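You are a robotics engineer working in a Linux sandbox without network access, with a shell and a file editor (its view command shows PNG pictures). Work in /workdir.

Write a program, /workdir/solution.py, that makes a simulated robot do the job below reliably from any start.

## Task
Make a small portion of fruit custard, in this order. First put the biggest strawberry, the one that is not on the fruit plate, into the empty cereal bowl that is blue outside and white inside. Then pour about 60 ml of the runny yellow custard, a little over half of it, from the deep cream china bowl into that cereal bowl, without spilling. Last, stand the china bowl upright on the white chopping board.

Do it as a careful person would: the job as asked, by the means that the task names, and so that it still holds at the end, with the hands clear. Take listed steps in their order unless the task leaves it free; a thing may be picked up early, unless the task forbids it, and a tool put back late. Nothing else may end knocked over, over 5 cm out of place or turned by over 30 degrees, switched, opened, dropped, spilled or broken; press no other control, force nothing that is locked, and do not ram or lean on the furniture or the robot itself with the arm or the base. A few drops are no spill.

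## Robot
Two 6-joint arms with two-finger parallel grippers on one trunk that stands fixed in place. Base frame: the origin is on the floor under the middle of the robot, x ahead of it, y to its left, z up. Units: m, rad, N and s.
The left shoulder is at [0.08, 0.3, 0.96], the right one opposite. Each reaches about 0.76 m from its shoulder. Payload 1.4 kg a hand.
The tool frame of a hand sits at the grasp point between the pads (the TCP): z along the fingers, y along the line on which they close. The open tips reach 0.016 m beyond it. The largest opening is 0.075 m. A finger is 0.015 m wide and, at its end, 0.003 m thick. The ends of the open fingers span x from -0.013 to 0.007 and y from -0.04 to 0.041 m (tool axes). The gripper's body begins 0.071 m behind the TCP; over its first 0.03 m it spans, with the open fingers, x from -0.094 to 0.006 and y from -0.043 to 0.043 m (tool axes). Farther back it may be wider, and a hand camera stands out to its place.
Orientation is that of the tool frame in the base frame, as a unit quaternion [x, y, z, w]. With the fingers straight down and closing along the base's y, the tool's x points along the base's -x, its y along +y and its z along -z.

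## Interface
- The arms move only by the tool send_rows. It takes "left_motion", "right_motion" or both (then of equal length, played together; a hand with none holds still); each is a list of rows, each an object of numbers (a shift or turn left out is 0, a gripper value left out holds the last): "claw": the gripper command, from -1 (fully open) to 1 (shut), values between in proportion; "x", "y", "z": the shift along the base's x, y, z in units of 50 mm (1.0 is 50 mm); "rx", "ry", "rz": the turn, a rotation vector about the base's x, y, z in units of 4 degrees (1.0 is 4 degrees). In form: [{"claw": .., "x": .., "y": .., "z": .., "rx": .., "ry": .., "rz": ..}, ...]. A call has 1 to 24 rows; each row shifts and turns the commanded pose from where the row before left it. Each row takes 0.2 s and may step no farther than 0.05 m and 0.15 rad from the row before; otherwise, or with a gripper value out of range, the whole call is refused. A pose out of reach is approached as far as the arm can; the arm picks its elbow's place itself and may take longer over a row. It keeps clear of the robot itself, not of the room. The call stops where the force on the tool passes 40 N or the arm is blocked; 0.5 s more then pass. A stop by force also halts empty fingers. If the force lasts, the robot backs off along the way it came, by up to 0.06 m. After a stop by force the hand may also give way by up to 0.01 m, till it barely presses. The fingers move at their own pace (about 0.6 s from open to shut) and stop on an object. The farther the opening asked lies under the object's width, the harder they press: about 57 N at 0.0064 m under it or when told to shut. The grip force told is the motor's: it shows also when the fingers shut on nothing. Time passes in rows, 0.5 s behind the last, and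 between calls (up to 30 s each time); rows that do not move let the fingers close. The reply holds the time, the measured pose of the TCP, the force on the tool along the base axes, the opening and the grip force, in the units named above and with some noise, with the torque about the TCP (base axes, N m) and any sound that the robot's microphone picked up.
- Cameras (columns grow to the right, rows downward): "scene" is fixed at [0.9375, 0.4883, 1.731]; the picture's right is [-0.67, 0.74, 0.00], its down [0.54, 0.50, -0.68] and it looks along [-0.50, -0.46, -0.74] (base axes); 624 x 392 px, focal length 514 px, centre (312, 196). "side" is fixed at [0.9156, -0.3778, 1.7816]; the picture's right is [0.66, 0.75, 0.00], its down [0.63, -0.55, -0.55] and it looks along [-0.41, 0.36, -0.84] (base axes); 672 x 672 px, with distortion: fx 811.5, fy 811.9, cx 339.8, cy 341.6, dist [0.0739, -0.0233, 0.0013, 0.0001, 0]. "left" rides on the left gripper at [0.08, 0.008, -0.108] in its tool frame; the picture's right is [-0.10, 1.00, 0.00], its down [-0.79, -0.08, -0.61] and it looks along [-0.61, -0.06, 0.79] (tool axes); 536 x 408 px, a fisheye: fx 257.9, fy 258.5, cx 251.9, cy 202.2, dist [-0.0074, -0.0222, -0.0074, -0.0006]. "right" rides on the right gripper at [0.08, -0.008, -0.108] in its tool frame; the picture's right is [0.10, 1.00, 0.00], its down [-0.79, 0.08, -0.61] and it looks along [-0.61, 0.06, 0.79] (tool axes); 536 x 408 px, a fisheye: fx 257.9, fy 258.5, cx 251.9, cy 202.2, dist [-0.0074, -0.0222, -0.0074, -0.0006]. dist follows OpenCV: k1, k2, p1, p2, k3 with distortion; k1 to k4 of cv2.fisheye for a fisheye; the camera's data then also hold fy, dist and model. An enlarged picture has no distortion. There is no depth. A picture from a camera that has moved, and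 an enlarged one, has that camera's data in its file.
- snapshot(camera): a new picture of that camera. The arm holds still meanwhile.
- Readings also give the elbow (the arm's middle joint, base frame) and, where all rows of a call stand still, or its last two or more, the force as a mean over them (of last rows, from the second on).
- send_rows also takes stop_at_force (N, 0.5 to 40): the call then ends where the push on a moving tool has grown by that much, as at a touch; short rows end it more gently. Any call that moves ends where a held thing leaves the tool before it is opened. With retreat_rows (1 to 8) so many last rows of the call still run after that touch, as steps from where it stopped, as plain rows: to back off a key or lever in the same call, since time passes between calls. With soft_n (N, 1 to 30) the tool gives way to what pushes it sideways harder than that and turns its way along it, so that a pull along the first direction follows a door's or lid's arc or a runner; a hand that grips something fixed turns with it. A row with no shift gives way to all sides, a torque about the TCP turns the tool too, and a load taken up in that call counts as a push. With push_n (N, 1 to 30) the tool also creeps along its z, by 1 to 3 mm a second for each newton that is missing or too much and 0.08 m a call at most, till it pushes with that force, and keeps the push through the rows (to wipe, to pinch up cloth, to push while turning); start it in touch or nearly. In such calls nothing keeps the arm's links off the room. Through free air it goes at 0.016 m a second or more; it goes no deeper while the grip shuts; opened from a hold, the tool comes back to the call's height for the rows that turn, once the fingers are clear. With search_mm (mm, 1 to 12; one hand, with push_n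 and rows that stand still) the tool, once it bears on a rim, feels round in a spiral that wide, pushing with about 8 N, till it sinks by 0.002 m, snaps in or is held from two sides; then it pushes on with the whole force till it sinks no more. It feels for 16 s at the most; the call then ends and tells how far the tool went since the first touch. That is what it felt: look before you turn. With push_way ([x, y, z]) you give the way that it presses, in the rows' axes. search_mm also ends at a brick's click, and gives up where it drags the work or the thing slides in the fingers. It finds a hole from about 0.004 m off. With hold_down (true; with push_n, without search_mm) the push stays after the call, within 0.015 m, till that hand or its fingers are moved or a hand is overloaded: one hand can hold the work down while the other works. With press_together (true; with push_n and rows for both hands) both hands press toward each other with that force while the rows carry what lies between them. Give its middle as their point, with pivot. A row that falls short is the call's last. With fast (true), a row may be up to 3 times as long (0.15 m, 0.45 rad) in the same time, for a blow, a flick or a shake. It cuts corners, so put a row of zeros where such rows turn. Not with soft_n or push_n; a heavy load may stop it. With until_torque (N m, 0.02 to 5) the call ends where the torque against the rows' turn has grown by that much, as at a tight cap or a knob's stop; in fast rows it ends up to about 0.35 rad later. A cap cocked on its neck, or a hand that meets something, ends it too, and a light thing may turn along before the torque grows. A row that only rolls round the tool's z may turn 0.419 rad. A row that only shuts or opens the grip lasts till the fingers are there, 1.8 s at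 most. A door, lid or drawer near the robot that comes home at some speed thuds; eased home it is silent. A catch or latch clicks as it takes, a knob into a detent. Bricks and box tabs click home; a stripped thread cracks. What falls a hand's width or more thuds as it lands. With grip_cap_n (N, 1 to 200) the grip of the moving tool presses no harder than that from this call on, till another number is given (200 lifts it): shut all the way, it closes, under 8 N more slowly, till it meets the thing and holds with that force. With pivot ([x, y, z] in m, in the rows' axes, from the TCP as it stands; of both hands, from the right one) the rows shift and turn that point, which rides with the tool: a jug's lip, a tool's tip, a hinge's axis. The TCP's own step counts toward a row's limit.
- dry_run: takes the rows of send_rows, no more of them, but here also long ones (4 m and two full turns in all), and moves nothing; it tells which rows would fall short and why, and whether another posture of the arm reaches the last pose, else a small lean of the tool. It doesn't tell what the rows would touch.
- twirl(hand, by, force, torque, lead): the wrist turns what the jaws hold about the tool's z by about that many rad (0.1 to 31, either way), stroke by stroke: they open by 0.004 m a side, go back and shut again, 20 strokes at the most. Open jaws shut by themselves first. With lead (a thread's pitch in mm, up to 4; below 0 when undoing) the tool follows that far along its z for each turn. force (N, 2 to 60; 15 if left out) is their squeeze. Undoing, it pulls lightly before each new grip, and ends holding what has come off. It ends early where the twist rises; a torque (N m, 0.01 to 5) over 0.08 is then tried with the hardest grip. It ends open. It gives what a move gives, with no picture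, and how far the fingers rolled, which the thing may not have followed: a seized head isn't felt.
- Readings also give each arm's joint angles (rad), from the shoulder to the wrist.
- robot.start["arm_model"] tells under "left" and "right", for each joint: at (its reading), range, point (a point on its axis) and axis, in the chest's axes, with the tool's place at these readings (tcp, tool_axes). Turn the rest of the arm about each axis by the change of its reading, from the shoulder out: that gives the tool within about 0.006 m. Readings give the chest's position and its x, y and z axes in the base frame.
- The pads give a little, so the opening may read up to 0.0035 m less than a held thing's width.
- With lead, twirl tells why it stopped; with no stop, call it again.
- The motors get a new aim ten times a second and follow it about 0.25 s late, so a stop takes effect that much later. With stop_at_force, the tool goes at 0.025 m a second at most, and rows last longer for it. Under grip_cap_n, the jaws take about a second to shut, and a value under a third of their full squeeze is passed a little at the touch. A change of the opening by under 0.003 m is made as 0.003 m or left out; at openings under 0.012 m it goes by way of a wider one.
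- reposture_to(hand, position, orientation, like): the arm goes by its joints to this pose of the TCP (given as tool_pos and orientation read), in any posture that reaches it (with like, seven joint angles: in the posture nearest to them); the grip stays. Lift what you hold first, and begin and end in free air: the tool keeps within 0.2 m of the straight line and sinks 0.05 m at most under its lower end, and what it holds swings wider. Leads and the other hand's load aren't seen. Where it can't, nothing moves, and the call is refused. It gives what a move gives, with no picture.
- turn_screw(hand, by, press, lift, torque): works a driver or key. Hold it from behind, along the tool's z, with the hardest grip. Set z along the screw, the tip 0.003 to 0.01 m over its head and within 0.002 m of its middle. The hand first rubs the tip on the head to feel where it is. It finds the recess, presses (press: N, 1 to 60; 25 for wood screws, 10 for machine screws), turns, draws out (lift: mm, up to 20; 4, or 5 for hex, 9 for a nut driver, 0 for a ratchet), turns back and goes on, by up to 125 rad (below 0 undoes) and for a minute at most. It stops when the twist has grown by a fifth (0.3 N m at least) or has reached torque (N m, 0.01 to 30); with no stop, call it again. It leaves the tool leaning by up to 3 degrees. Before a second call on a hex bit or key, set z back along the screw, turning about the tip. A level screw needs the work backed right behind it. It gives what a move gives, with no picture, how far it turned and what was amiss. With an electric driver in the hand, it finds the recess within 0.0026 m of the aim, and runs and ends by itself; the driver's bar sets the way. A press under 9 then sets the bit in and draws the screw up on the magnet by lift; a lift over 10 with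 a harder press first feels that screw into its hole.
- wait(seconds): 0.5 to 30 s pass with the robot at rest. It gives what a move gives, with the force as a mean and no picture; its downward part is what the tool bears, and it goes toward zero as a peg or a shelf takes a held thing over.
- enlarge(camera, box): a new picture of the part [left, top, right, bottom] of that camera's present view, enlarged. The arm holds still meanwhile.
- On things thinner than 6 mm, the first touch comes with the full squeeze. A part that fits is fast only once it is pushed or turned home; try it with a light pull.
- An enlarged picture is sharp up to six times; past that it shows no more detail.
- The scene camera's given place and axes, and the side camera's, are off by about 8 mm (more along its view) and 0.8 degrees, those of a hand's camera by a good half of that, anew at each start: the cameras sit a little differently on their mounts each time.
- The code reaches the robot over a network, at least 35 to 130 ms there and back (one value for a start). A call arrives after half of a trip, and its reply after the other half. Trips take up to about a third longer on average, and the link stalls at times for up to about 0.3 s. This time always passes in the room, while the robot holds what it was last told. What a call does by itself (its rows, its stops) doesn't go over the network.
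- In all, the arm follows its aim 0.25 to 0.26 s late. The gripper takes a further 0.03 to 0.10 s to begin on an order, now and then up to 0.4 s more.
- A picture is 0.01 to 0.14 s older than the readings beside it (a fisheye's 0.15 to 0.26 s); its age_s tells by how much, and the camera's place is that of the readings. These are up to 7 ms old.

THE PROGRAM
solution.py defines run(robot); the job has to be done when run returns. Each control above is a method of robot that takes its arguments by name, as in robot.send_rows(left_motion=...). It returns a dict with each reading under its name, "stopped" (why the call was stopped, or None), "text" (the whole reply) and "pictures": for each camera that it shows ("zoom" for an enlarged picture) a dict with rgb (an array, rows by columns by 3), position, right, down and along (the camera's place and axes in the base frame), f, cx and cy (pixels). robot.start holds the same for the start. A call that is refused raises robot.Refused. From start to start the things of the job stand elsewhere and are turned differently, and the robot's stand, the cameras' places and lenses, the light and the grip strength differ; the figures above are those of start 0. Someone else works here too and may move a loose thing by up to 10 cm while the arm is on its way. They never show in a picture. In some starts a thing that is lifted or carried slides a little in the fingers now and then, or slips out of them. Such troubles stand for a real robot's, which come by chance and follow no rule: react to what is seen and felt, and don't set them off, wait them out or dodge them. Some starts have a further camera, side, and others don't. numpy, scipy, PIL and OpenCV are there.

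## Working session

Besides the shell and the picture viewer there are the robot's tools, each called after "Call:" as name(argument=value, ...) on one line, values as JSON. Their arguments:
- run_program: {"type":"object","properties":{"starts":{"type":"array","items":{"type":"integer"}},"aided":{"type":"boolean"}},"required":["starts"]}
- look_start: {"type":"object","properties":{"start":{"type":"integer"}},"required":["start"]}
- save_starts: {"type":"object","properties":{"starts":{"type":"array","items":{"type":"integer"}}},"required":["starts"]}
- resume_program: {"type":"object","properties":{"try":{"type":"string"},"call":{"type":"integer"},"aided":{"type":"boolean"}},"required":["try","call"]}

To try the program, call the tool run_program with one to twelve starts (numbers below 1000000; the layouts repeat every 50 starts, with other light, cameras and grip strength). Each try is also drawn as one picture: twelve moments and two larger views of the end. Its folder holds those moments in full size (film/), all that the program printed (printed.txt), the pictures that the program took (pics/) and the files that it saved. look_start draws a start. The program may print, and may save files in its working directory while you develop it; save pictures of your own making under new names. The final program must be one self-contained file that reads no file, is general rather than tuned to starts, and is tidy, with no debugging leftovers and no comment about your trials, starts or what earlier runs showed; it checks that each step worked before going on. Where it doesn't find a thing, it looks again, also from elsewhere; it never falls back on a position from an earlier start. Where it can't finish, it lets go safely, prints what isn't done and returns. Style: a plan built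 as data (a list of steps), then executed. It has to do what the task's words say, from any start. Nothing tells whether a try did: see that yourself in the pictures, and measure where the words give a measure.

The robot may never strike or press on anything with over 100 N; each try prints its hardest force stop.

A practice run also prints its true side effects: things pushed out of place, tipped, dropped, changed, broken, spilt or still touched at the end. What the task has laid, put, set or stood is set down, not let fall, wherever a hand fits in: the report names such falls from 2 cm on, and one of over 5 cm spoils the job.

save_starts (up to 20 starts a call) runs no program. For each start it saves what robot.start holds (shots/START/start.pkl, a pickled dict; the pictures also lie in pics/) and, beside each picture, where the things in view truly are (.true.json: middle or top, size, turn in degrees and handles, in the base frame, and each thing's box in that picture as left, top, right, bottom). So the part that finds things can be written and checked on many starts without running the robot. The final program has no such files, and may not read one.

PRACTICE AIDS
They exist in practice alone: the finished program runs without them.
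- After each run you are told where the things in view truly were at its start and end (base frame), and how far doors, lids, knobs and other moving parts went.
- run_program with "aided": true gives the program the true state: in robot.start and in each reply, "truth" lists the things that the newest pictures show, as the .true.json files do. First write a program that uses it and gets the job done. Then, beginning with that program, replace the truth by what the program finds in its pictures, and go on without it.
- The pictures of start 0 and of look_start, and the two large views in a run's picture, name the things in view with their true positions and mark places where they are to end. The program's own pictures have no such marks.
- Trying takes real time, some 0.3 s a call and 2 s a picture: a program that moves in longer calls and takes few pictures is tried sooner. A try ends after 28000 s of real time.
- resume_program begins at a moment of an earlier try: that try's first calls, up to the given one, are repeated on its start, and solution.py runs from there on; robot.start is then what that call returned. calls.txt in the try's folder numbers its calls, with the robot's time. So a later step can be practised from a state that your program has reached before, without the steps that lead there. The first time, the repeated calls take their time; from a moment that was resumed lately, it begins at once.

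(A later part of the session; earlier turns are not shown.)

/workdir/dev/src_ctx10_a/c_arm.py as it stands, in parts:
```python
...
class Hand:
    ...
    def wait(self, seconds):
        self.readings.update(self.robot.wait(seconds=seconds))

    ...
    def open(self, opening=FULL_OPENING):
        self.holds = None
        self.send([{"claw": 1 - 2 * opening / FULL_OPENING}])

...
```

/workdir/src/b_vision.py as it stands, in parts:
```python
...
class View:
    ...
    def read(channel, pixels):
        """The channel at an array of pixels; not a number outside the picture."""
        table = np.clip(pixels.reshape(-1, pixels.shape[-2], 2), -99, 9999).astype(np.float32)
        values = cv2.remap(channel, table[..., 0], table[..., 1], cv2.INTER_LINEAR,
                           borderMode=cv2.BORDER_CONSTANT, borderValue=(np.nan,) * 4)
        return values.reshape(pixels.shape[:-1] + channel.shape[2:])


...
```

```bash
cd /workdir && ls runs/051_start17454 runs/052_start17454; cat runs/051_start17454/printed.txt | cut -c1-400; for n in 051 052; do cat runs/${n}_start17454/*.py 2>/dev/null; done; grep -H " shut .*right.*width 0.0[234]" runs/05[678]*/log.txt | sed 's/runs.05._start//;s/.log.txt//' | awk '{k=$1; if(k!=p){printf "\n%s",k; p=k}; printf " %s/%s",$(NF-2),$NF}'
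```

```text
runs/051_start17454:
calls.txt
film
film.png
printed.txt
solution.py

runs/052_start17454:
calls.txt
film
film.png
printed.txt
solution.py
39:39.1/0.0 38:38.0/0.0 37:36.9/1.1 36:36.1/2.1 35:33.8/10.7 (1.3s) then 33.8/11.3
39:38.8/0.1 38:37.6/0.1 37:36.9/0.7 36:36.1/1.8 35:35.3/0.0 34:33.8/0.1 33:33.1/0.1 32:31.9/0.6 31:31.5/1.7 30:29.6/2.3 29:28.9/0.0 28:28.1/1.2 27:27.4/1.8 (1.4s) then 27.4/1.9
39:39.5/0.0 38:38.4/0.0 37:37.2/0.0 36:35.7/0.1 35:35.0/0.0 34:33.8/0.0 33:33.1/0.0 32:31.9/0.1 31:30.8/0.0 30:30.0/0.1 29:28.9/0.1 28:28.1/1.1 27:27.4/1.7 (1.3s) then 27.4/2.4
39:39.5/0.0 38:37.6/0.0 37:36.9/0.1 36:35.7/0.0 35:35.0/0.0 34:33.8/0.1 33:32.7/0.1 32:31.9/0.1 31:30.8/0.1 30:29.6/0.0 29:28.9/0.0 28:27.7/0.4 27:27.4/1.9 (1.2s) then 27.4/2.0
39:39.1/0.2 38:38.4/0.0 37:37.2/0.0 36:36.5/0.0 35:35.3/0.1 34:34.2/0.0 33:33.1/0.0 32:31.9/0.0 31:30.8/0.1 30:30.0/0.1 29:28.9/0.0 28:28.1/0.6 27:27.4/1.5 (1.1s) then 27.4/2.0
39:39.5/0.0 38:38.4/0.1 37:37.2/0.0 36:36.5/0.1 35:35.0/0.0 34:33.8/0.0 33:32.7/0.1 32:31.9/0.0 31:30.8/0.1 30:30.0/0.1 29:29.3/0.1 28:27.7/1.0 27:27.4/2.5 (1.0s) then 27.4/2.4
39:39.1/0.0 38:38.0/0.2 37:37.2/0.2 36:36.1/0.0 35:35.0/0.2 34:34.2/0.0 33:32.7/0.1 32:32.7/0.0 31:31.2/0.1 30:30.0/0.1 29:28.9/0.0 28:28.1/1.0 27:27.4/0.1 (1.7s) then 27.4/0.1
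39:39.5/0.0 38:38.4/0.1 37:37.2/0.1 36:35.7/0.1 35:35.0/0.0 34:33.8/0.1 33:32.7/0.1 32:31.9/0.1 31:30.8/0.1 30:29.6/0.1 29:28.9/0.0 28:27.7/0.0 27:27.0/0.1 (1.5s) then 27.0/0.1
39:38.8/0.0 38:37.6/0.0 37:36.9/0.1 36:35.7/0.0 35:35.0/0.1 34:33.8/0.1 33:33.1/0.0 32:31.9/0.0 31:30.8/0.1 30:30.0/0.1 29:28.9/0.0 28:27.7/0.1 27:27.0/0.1 (1.0s) then 27.0/0.0
39:38.8/0.1 38:38.0/0.0 37:36.9/0.0 36:35.7/0.1 35:35.0/0.1 34:33.8/0.1 33:33.1/0.0 32:31.9/0.0 31:30.8/0.0 30:30.0/0.1 29:28.9/0.0 28:27.7/0.0 27:27.0/0.0 (1.4s) then 27.0/0.4
39:38.8/0.1 38:38.0/0.0 37:36.9/0.1 36:35.7/0.0 35:35.3/0.1 34:34.6/0.0 33:33.4/0.1 32:31.9/0.1 31:30.8/0.0 30:29.6/0.1 29:28.9/0.1 28:28.1/0.0 27:27.4/0.1 (1.2s) then 27.4/0.3
39:39.1/0.1 38:38.4/0.1 37:36.9/0.1 36:36.1/0.0 35:35.0/0.1 34:33.8/0.1 33:33.1/0.0 32:31.9/0.1 31:31.2/0.0 30:30.0/0.1 29:29.3/0.1 28:27.7/0.1 27:27.0/0.0 (1.2s) then 27.0/0.7
39:38.8/0.0 38:37.6/0.1 37:36.9/0.1 36:35.7/0.1 35:35.0/0.2 34:33.8/0.1 33:32.7/0.1 32:31.9/0.0 31:30.8/0.0 30:29.6/0.1 29:28.9/0.1 28:27.7/0.1 27:27.0/0.1 (1.3s) then 27.0/0.0
39:38.8/0.0 38:38.0/0.0 37:36.9/0.0 36:35.7/0.0 35:35.0/0.0 34:33.8/0.1 33:33.1/0.0 32:31.9/0.1 31:30.8/0.1 30:30.0/0.1 29:28.9/0.0 28:27.7/0.0 27:27.0/0.2 (1.3s) then 27.0/0.1
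39:38.8/0.1 38:37.6/0.1 37:37.2/0.0 36:36.5/0.0 35:35.3/0.0 34:33.8/0.0 33:33.1/0.1 32:32.3/0.0 31:31.5/0.1 30:29.6/0.0 29:28.9/0.0 28:27.7/0.2 27:27.0/0.0 (1.2s) then 27.0/0.0
39:38.8/0.0 38:38.0/0.1 37:36.9/0.0 36:35.7/0.1 35:35.0/0.1 34:33.8/0.0 33:33.1/0.1 32:31.9/0.0 31:30.8/0.1 30:30.0/0.2 29:28.9/0.1 28:27.7/0.1 27:27.0/0.1 (1.2s) then 27.0/0.0
import numpy as np
from scipy.spatial.transform import Rotation
def run(robot):
    t=robot.start['time_s']
    y=Rotation.from_quat(robot.start['right_orientation']).as_matrix()[:,1]
    def go(rows, **k):
        nonlocal t
        r=robot.send_rows(right_motion=rows, **k); dt=r['time_s']-t; t=r['time_s']
        return r['right_width']*1000, r['right_gripper_force'], dt
    c=lambda w:[{'claw':1-2*w/0.075}]
    for i in range(16):
        out=[]
        for w in np.arange(0.039,0.026,-0.001):
            a=go(c(w+0.005)+c(w))
            out.append('%.0f:%.1f/%.1f'%(w*1000,a[0],a[1]))
            if a[1]>3: break
        b=go([{},{},{}])
        print(' '.join(out),'(%.1fs) then %.1f/%.1f'%(a[2],b[0],b[1]))
        go(c(0.058))
        s=0.006*(1 if i%2 else -1)/0.05
        go([{'x':s*y[0],'y':s*y[1]},{}])
import numpy as np
from scipy.spatial.transform import Rotation
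def run(robot):
    y=Rotation.from_quat(robot.start['right_orientation']).as_matrix()[:,1]
    def go(rows, **k): return robot.send_rows(right_motion=rows, **k)
    c=lambda w:[{'claw':1-2*w/0.075}]
    r=robot.dry_run(right_motion=[{}]); print(list(r), r.get('text'))
    for i in range(12):
        r=go(c(0.052)); t0=r['time_s']
        r=go([{'claw':1.0,'z':0.001*(-1)**i}], grip_cap_n=4); out=[]
        for _ in range(40):
            if 'right_width' not in r: break
            s='%.1f/%.1f'%(1000*r['right_width'],r['right_gripper_force'])
            out.append('%.2f:%s'%(r['time_s']-t0,s))
            if r['time_s']-t0>3.2: break
            r=robot.dry_run(right_motion=[{}])
        print(' '.join(out))
        if len(out)<3: break
        go(c(0.058))
        s=0.005*(1 if i%2 else -1)/0.05
        go([{'x':s*y[0],'y':s*y[1]},{}])

14377: 0.0363/1.2 0.0359/2.9
17454: 0.0365/2.0
21101: 0.0390/0.9 0.0393/0.7 0.0360/18.1
26569: 0.0363/1.0 0.0355/1.8 0.0351/3.0
29165: 0.0355/4.0
33707: 0.0363/2.3
38888: 0.0365/2.3
48213: 0.0365/2.1
52730: 0.0360/1.4 0.0353/2.5
61122: 0.0381/0.7 0.0378/2.3
643685: 0.0362/1.7 0.0357/2.5
95086: 0.0363/1.6 0.0359/2.9
160420: 0.0361/1.7 0.0363/0.7 0.0366/0.5 0.0359/1.9 0.0354/3.4
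178429: 0.0371/4.7
219362: 0.0366/2.3
302966: 0.0392/0.9 0.0385/1.9 0.0389/1.8 0.0382/3.4
398281: 0.0365/2.6
495673: 0.0358/4.4
554721: 0.0356/3.6
71204: 0.0362/1.9 0.0358/3.0
893903: 0.0367/3.8
961064: 0.0363/2.2
973033: 0.0364/1.6 0.0365/1.4 0.0365/2.0
976967: 0.0365/2.9
19028: 0.0370/4.8
19935: 0.0364/1.6 0.0367/1.6 0.0367/1.1 0.0367/1.0 0.0367/1.3
21768: 0.0369/4.6
23902: 0.0356/4.4
36756: 0.0370/4.6
40613: 0.0364/1.8 0.0367/1.5 0.0369/1.4 0.0364/2.4
62207: 0.0363/2.6
62460: 0.0355/3.4
65924: 0.0392/0.5 0.0386/1.0 0.0381/2.6
67634: 0.0363/1.1 0.0310/17.4
68888: 0.0332/3.4
6955: 0.0364/2.1
```

```bash
cd /workdir
cat > solution.py <<'E'
import numpy as np
def run(robot):
    t=robot.start['time_s']
    def go(w, **k):
        nonlocal t
        r=robot.send_rows(right_motion=[{'claw':1-2*w/0.075}], **k); dt=r['time_s']-t; t=r['time_s']
        return r['right_width']*1000, r['right_gripper_force'], dt
    rng=np.random.default_rng(0)
    for i in range(40):
        out=[]
        for w in np.arange(0.041-rng.uniform(0,0.001),0.030,-0.001):
            o=go(w+0.005); a=go(w)
            out.append('%.1f:%.1f/%.1f'%(w*1000,a[0],a[1])+('' if abs(o[0]-w*1000-5)<0.9 else '(OPEN %.1f %.1fs)'%(o[0],o[2])))
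            if a[1]>2.5: break
        r=robot.wait(seconds=1); t=r['time_s']
        print(' '.join(out),'(%.1fs) then %.1f/%.1f'%(a[2],r['right_width']*1000,r['right_gripper_force']))
E
```

```text
(no output)
```

Call:
resume_program(try="058_start67634", call=22)

```text
start 67634: the program ran to its end; ended at 946 s after 894 calls; force stops 0; side effects: strawberry broken; picture: runs/059_start67634/film.png
truly, at the start (base frame, m): big strawberry middle [0.554, -0.024, 0.918], turned 160.0 degrees; cereal bowl middle [0.546, -0.15, 0.934], turned 179.0 degrees; deep china bowl middle [0.527, -0.304, 0.926], turned -7.0 degrees; chopping board top [0.51, 0.264, 0.912], turned 78.0 degrees; chopping board middle [0.51, 0.264, 0.906], turned 78.0 degrees; top counter drawer middle [0.632, -0.3, 0.771], slid to 0.0 (shut 0.0, open 0.475); spoon middle [0.682, -0.365, 0.909], turned 85.0 degrees; baking cupboard door middle [0.434, 0.313, 0.506], turned to 0.0 degrees (shut 0.0, open 108.0); kitchen scale tare button middle [0.708, 0.239, 0.919], slid to -0.0 (shut 0.0, open 0.002); second counter drawer middle [0.632, -0.3, 0.629], slid to 0.0 (shut 0.0, open 0.475)
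truly, at the end (base frame, m): big strawberry middle [0.555, -0.028, 0.918], turned 155.0 degrees; cereal bowl middle [0.547, -0.153, 0.934], turned 178.0 degrees; deep china bowl middle [0.527, -0.304, 0.926], turned -7.0 degrees; chopping board top [0.51, 0.264, 0.912], turned 78.0 degrees; chopping board middle [0.51, 0.264, 0.906], turned 78.0 degrees; smoked glass bowl middle [0.839, -0.108, 0.926], turned -90.0 degrees; glass sugar bowl middle [0.77, -0.238, 0.926], turned -90.0 degrees; kitchen scale tare button middle [0.708, 0.239, 0.919], slid to -0.0 (shut 0.0, open 0.002); top counter drawer middle [0.632, -0.3, 0.771], slid to 0.0 (shut 0.0, open 0.475); milk bottle middle [0.838, 0.118, 1.021], turned -24.0 degrees; spoon middle [0.682, -0.365, 0.909], turned 85.0 degrees; saffron box middle [0.846, -0.198, 0.925], turned -92.0 degrees; saffron box lid middle [0.847, -0.199, 0.93], turned -92.0 degrees; grape middle [0.879, -0.162, 0.927], turned -90.0 degrees; grape middle [0.881, -0.181, 0.914], turned -90.0 degrees; grape middle [0.896, -0.151, 0.929], turned -90.0 degrees
truly, parts that move: top counter drawer slides from 0 (shut) to 475 (open) mm: 0 at the start, 0 to 0 on the way, 0 at the end; baking cupboard door turns from 0 (shut) to 108 (open) degrees: 0 at the start, 0 to 0 on the way, 0 at the end; kitchen scale tare button slides from 0 (shut) to 2 (open) mm: -0 at the start, -0 to -0 on the way, -0 at the end; second counter drawer slides from 0 (shut) to 475 (open) mm: 0 at the start, 0 to 0 on the way, 0 at the end
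 31.6:31.4/0.1 30.6:30.4/0.1 (1.0s) then 30.4/0.1
40.0:39.6/0.0 39.0:39.6/0.0 38.0:38.6/0.1 37.0:36.6/0.1 36.0:36.6/0.0 35.0:35.6/0.1 34.0:33.7/0.1 33.0:33.7/0.1 32.0:32.3/0.0 31.0:30.4/0.1 30.0:30.4/0.0 (1.0s) then 30.4/0.1
40.0:40.6/0.0 39.0:39.6/0.0 38.0:38.6/0.1 37.0:37.6/0.1 36.0:36.6/0.1 35.0:35.6/0.1 34.0:34.7/0.1 33.0:33.7/0.0 32.0:32.3/0.1 31.0:31.4/0.0 30.0:30.4/0.0 (1.0s) then 30.4/0.1
40.3:40.6/0.1 39.3:39.6/0.1 38.3:38.6/0.1 37.3:37.6/0.1 36.3:36.6/0.0 35.3:35.6/0.1 34.3:34.7/0.1 33.3:33.7/0.0 32.3:32.3/0.0 31.3:31.4/0.1 30.3:30.4/0.2 (1.0s) then 30.4/0.0
40.3:40.6/0.0 39.3:39.6/0.0 38.3:38.6/0.1 37.3:37.6/0.1 36.3:36.6/0.0 35.3:35.6/0.0 34.3:34.7/0.0 33.3:33.7/0.2 32.3:32.3/0.1 31.3:31.4/0.0 30.3:30.4/0.0 (1.0s) then 30.4/0.1
40.3:40.6/0.2 39.3:39.6/0.0 38.3:38.6/0.1 37.3:37.6/0.0 36.3:36.6/0.0 35.3:35.6/0.2 34.3:34.7/0.1 33.3:33.7/0.0 32.3:32.3/0.1 31.3:31.4/0.1 30.3:30.4/0.2 (0.8s) then 30.4/0.0
40.6:40.6/0.0 39.6:39.6/0.1 38.6:38.6/0.0 37.6:37.6/0.0 36.6:36.6/0.0 35.6:35.6/0.1 34.6:34.7/0.0 33.6:33.7/0.1 32.6:32.3/0.1 31.6:31.4/0.1 30.6:30.4/0.0 (1.0s) then 30.4/0.1
40.9:40.6/0.1 39.9:39.6/0.0 38.9:38.6/0.1 37.9:37.6/0.1 36.9:36.6/0.1 35.9:35.6/0.1 34.9:34.7/0.0 33.9:33.7/0.1 32.9:32.3/0.1 31.9:31.4/0.1 30.9:30.4/0.1 (0.8s) then 30.4/0.1
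40.3:40.6/0.1 39.3:39.6/0.0 38.3:38.6/0.2 37.3:37.6/0.0 36.3:36.6/0.0 35.3:35.6/0.0 34.3:34.7/0.1 33.3:33.7/0.1 32.3:32.3/0.0 31.3:31.4/0.1 30.3:30.4/0.1 (0.8s) then 30.4/0.1
40.5:40.6/0.1 39.5:39.6/0.0 38.5:38.6/0.1 37.5:37.6/0.1 36.5:36.6/0.1 35.5:35.6/0.1 34.5:34.7/0.0 33.5:33.7/0.1 32.5:32.3/0.0 31.5:31.4/0.0 30.5:30.4/0.1 (1.1s) then 30.4/0.1
40.7:40.6/0.2 39.7:39.6/0.2 38.7:38.3/0.1 37.7:37.3/0.0 36.7:36.3/0.0 35.7:35.3/0.0 34.7:34.3/0.2 33.7:33.3/0.0 32.7:32.3/0.1 31.7:31.4/0.1 30.7:30.4/0.0 (1.0s) then 30.4/0.1
40.5:40.3/0.0 39.5:39.3/0.1 38.5:38.3/0.0 37.5:37.3/0.0 36.5:36.3/0.0 35.5:35.3/0.2 34.5:34.3/0.0 33.5:33.3/0.0 32.5:32.3/0.0 31.5:31.4/0.0 30.5:30.4/0.0 (1.0s) then 30.4/0.1
40.1:40.3/0.1 39.1:39.3/0.0 38.1:38.3/0.1 37.1:37.3/0.0 36.1:36.3/0.1 35.1:35.3/0.1 34.1:34.3/0.2 33.1:33.3/0.1 32.1:32.3/0.0 31.1:31.4/0.1 30.1:30.4/0.1 (1.0s) then 30.4/0.1
40.1:40.3/0.0 39.1:39.3/0.0 38.1:38.3/0.0 37.1:37.3/0.0 36.1:36.3/0.1 35.1:35.3/0.1 34.1:34.3/0.1 33.1:33.3/0.1 32.1:32.3/0.0 31.1:31.4/0.1 30.1:30.4/0.1 (1.0s) then 30.4/0.2
40.6:40.3/0.0 39.6:39.3/0.1 38.6:38.3/0.0 37.6:37.3/0.0 36.6:36.3/0.0 35.6:35.3/0.1 34.6:34.3/0.0 33.6:33.3/0.0 32.6:32.3/0.1 31.6:31.4/0.1 30.6:30.4/0.1 (1.0s) then 30.4/0.0
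```

```bash
cd /workdir && head -8 runs/059_start67634/printed.txt | cut -c1-330; ls runs/059_start67634/film
```

```text
40.4:39.9/0.1 39.4:38.9/0.0 38.4:38.0/0.1 37.4:37.0/0.0 36.4:37.0/0.6 35.4:34.3/5.8 (0.8s) then 34.3/5.6
40.7:41.3/0.0 39.7:40.3/0.1 38.7:38.9/0.1 37.7:38.0/0.1 36.7:37.0/0.1 35.7:30.4/14.0 (0.9s) then 35.6/0.0
41.0:40.6/0.1 40.0:39.6/0.0 39.0:38.6/0.2 38.0:37.6/0.2 37.0:36.6/0.0 36.0:35.6/0.1 35.0:34.7/0.1 34.0:33.7/0.1 33.0:32.3/0.2 32.0:31.7/1.4 31.0:31.0/2.3 (1.0s) then 31.0/1.9
41.0:40.9/0.1 40.0:39.9/0.0 39.0:38.9/0.1 38.0:38.0/0.0 37.0:37.0/0.0 36.0:36.0/0.0 35.0:35.0/0.1 34.0:34.0/0.1 33.0:33.0/0.0 32.0:32.0/0.4 31.0:29.7/7.0 (1.0s) then 29.7/7.0
40.2:39.9/0.2 39.2:38.9/0.0 38.2:38.0/0.2 37.2:37.0/0.1 36.2:35.6/0.2 35.2:34.7/0.0 34.2:33.7/0.0 33.2:32.7/0.0 32.2:32.0/0.3 31.2:31.4/1.6 30.2:29.7/6.9 (1.1s) then 29.7/6.7
40.1:39.9/0.1 39.1:38.9/0.0 38.1:38.0/0.1 37.1:37.0/0.0 36.1:35.6/0.0 35.1:34.7/0.0 34.1:33.7/0.1 33.1:32.7/0.0 32.1:32.0/0.8 31.1:31.4/1.5 30.1:30.0/7.2 (1.1s) then 30.0/7.0
40.4:40.9/0.1 39.4:39.9/0.1 38.4:38.9/0.1 37.4:38.0/0.0 36.4:37.0/0.1 35.4:36.0/0.0 34.4:35.0/0.0 33.4:34.0/0.0 32.4:33.0/0.0 31.4:30.0/6.2 (1.2s) then 30.0/6.1
40.3:40.3/0.0 39.3:38.9/0.1 38.3:38.0/0.0 37.3:37.0/0.2 36.3:36.0/0.1 35.3:35.0/0.1 34.3:34.0/0.1 33.3:33.0/0.1 32.3:32.3/0.5 31.3:31.4/1.7 30.3:30.0/7.7 (1.0s) then 30.0/7.4
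00_0s.png
01_33s.png
02_77s.png
03_110s.png
04_155s.png
05_236s.png
06_324s.png
07_495s.png
08_579s.png
09_677s.png
10_833s.png
11_946s.png
```

View /workdir/runs/059_start67634/film.png

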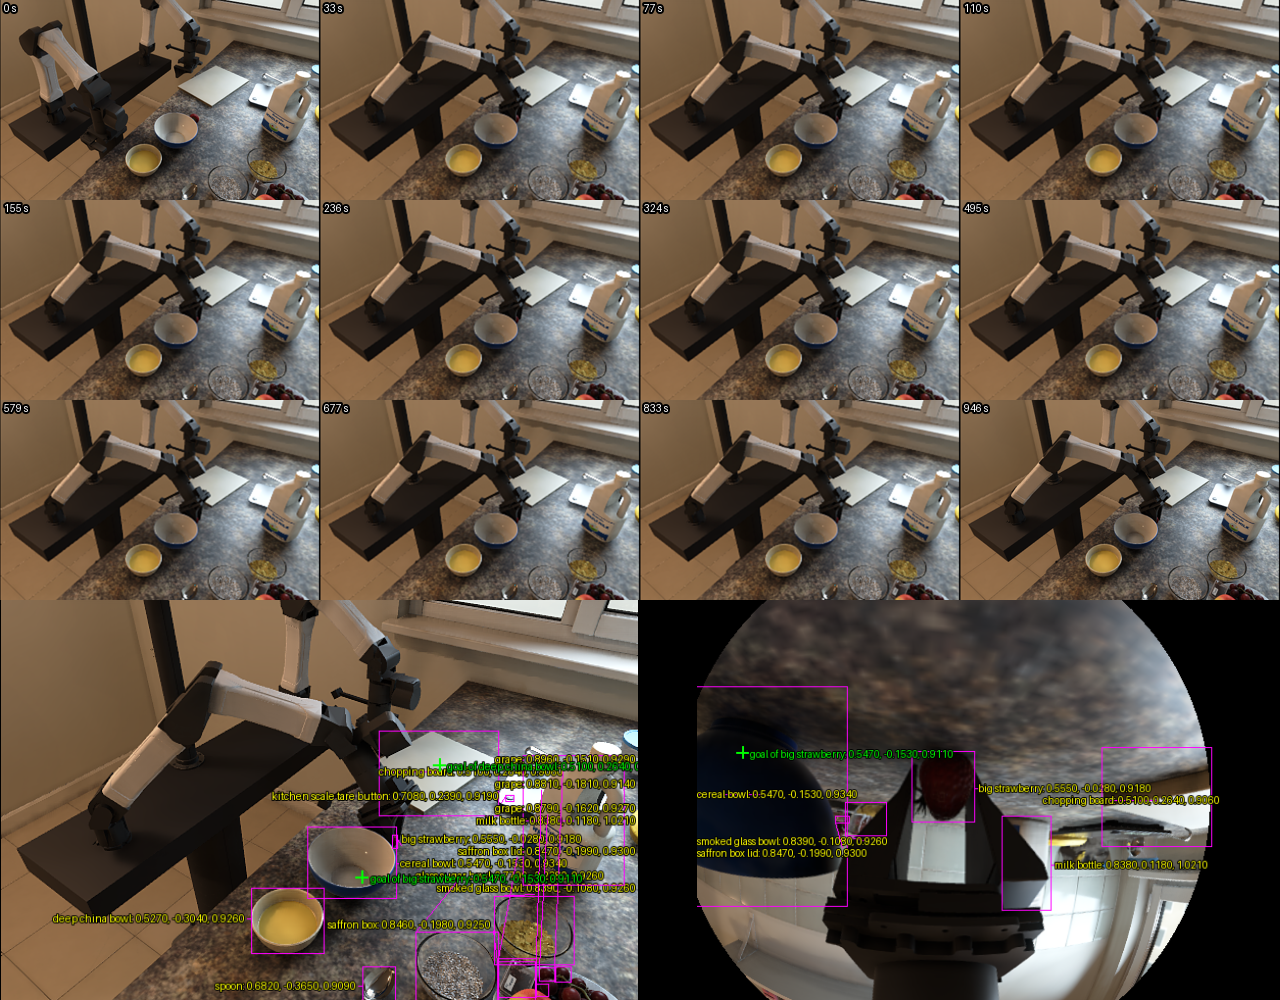

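```bash
cd /workdir && cat > dev/t84.py <<'E'
import glob,re,numpy as np
rows=[]
for f in sorted(glob.glob('runs/0[1-9]*/log.txt')):
    L=open(f).read().split('\n'); d=f[:-8]
    try: calls={int(l.split()[0]):float(l.split()[1]) for l in open(d+'/calls.txt') if l[0].isdigit()}
    except Exception: continue
    for i,l in enumerate(L):
        m=re.search(r'shut \(calls (\d+)-(\d+)\) right .* width ([\d.]+) force ([\d.]+)',l)
        if m and 0.02<float(m[3])<0.05:
            n=int(m[1]); dt=calls.get(n,0)-calls.get(n-1,0)
            nxt=[x for x in L[i+1:i+14] if 'before open' in x]
            w2=re.search(r'w ([\d.]+)',nxt[0])[1] if nxt else ''
            rows.append((d[5:],float(m[3])*1000,float(m[4]),dt,w2))
old=[r for r in rows if r[0]<'044']; new=[r for r in rows if r[0]>='056']
for name,R in (('cap4',old),('cap1',new)):
    print(name,len(R),np.histogram([r[2] for r in R],[0,1,2,3,4,5,6,7,8,10,12,14,16,20,99])[0])
    print(' dt',np.percentile([r[3] for r in R],[0,10,50,90,100]))
    for r in R:
        if r[2]>7.5: print('  ',r)
E
python3 dev/t84.py
```

```text
cap4 139 [ 0  1  7 26 22 32 28  9  3  0  0  1 10  0]
 dt [3.5 3.6 3.8 4.3 5.9]
   ('017_start8', 34.4, 8.9, 4.700000000000001, '0.0346')
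   ('017_start9', 34.3, 8.1, 4.5, '0.0343')
   ('021_start18', 33.9, 9.6, 3.6000000000000014, '')
   ('022_start528', 36.2, 7.9, 4.1, '0.0362')
   ('025_start1236', 33.5, 18.4, 3.6000000000000014, '0.0338')
   ('025_start1337', 34.0, 18.1, 3.6000000000000014, '0.0345')
   ('026_start1539', 32.599999999999994, 17.7, 4.300000000000004, '0.0330')
   ('027_start2505', 33.8, 19.2, 3.599999999999998, '0.0345')
   ('028_start4237', 33.9, 17.7, 3.6000000000000014, '0.0347')
   ('029_start5417', 33.8, 16.9, 3.8999999999999986, '0.0345')
   ('030_start5417', 34.0, 18.0, 3.799999999999999, '0.0345')
   ('041_start40763', 34.1, 18.8, 3.6000000000000014, '0.0330')
   ('041_start506017', 33.6, 16.9, 3.6999999999999993, '0.0348')
   ('041_start64931', 33.099999999999994, 14.2, 4.300000000000001, '0.0335')
   ('042_start129360', 33.6, 19.6, 3.5999999999999996, '')
cap1 65 [ 7 23 18  8  7  0  0  0  0  0  0  0  2  0]
 dt [2.9 3.1 3.6 3.8 4.3]
   ('056_start21101', 36.0, 18.1, 2.8999999999999986, '0.0366')
   ('058_start67634', 31.0, 17.4, 3.6999999999999993, '')
```

```bash
cd /workdir && ls && wc -l src/*.py
```

```text
dev
pics
runs
shots
solution.py
src
start0
  136 src/a_head.py
  366 src/b_vision.py
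  256 src/c_arm.py
  205 src/d_poses.py
  589 src/e_job.py
  107 src/z_debug.py
 1659 total
```

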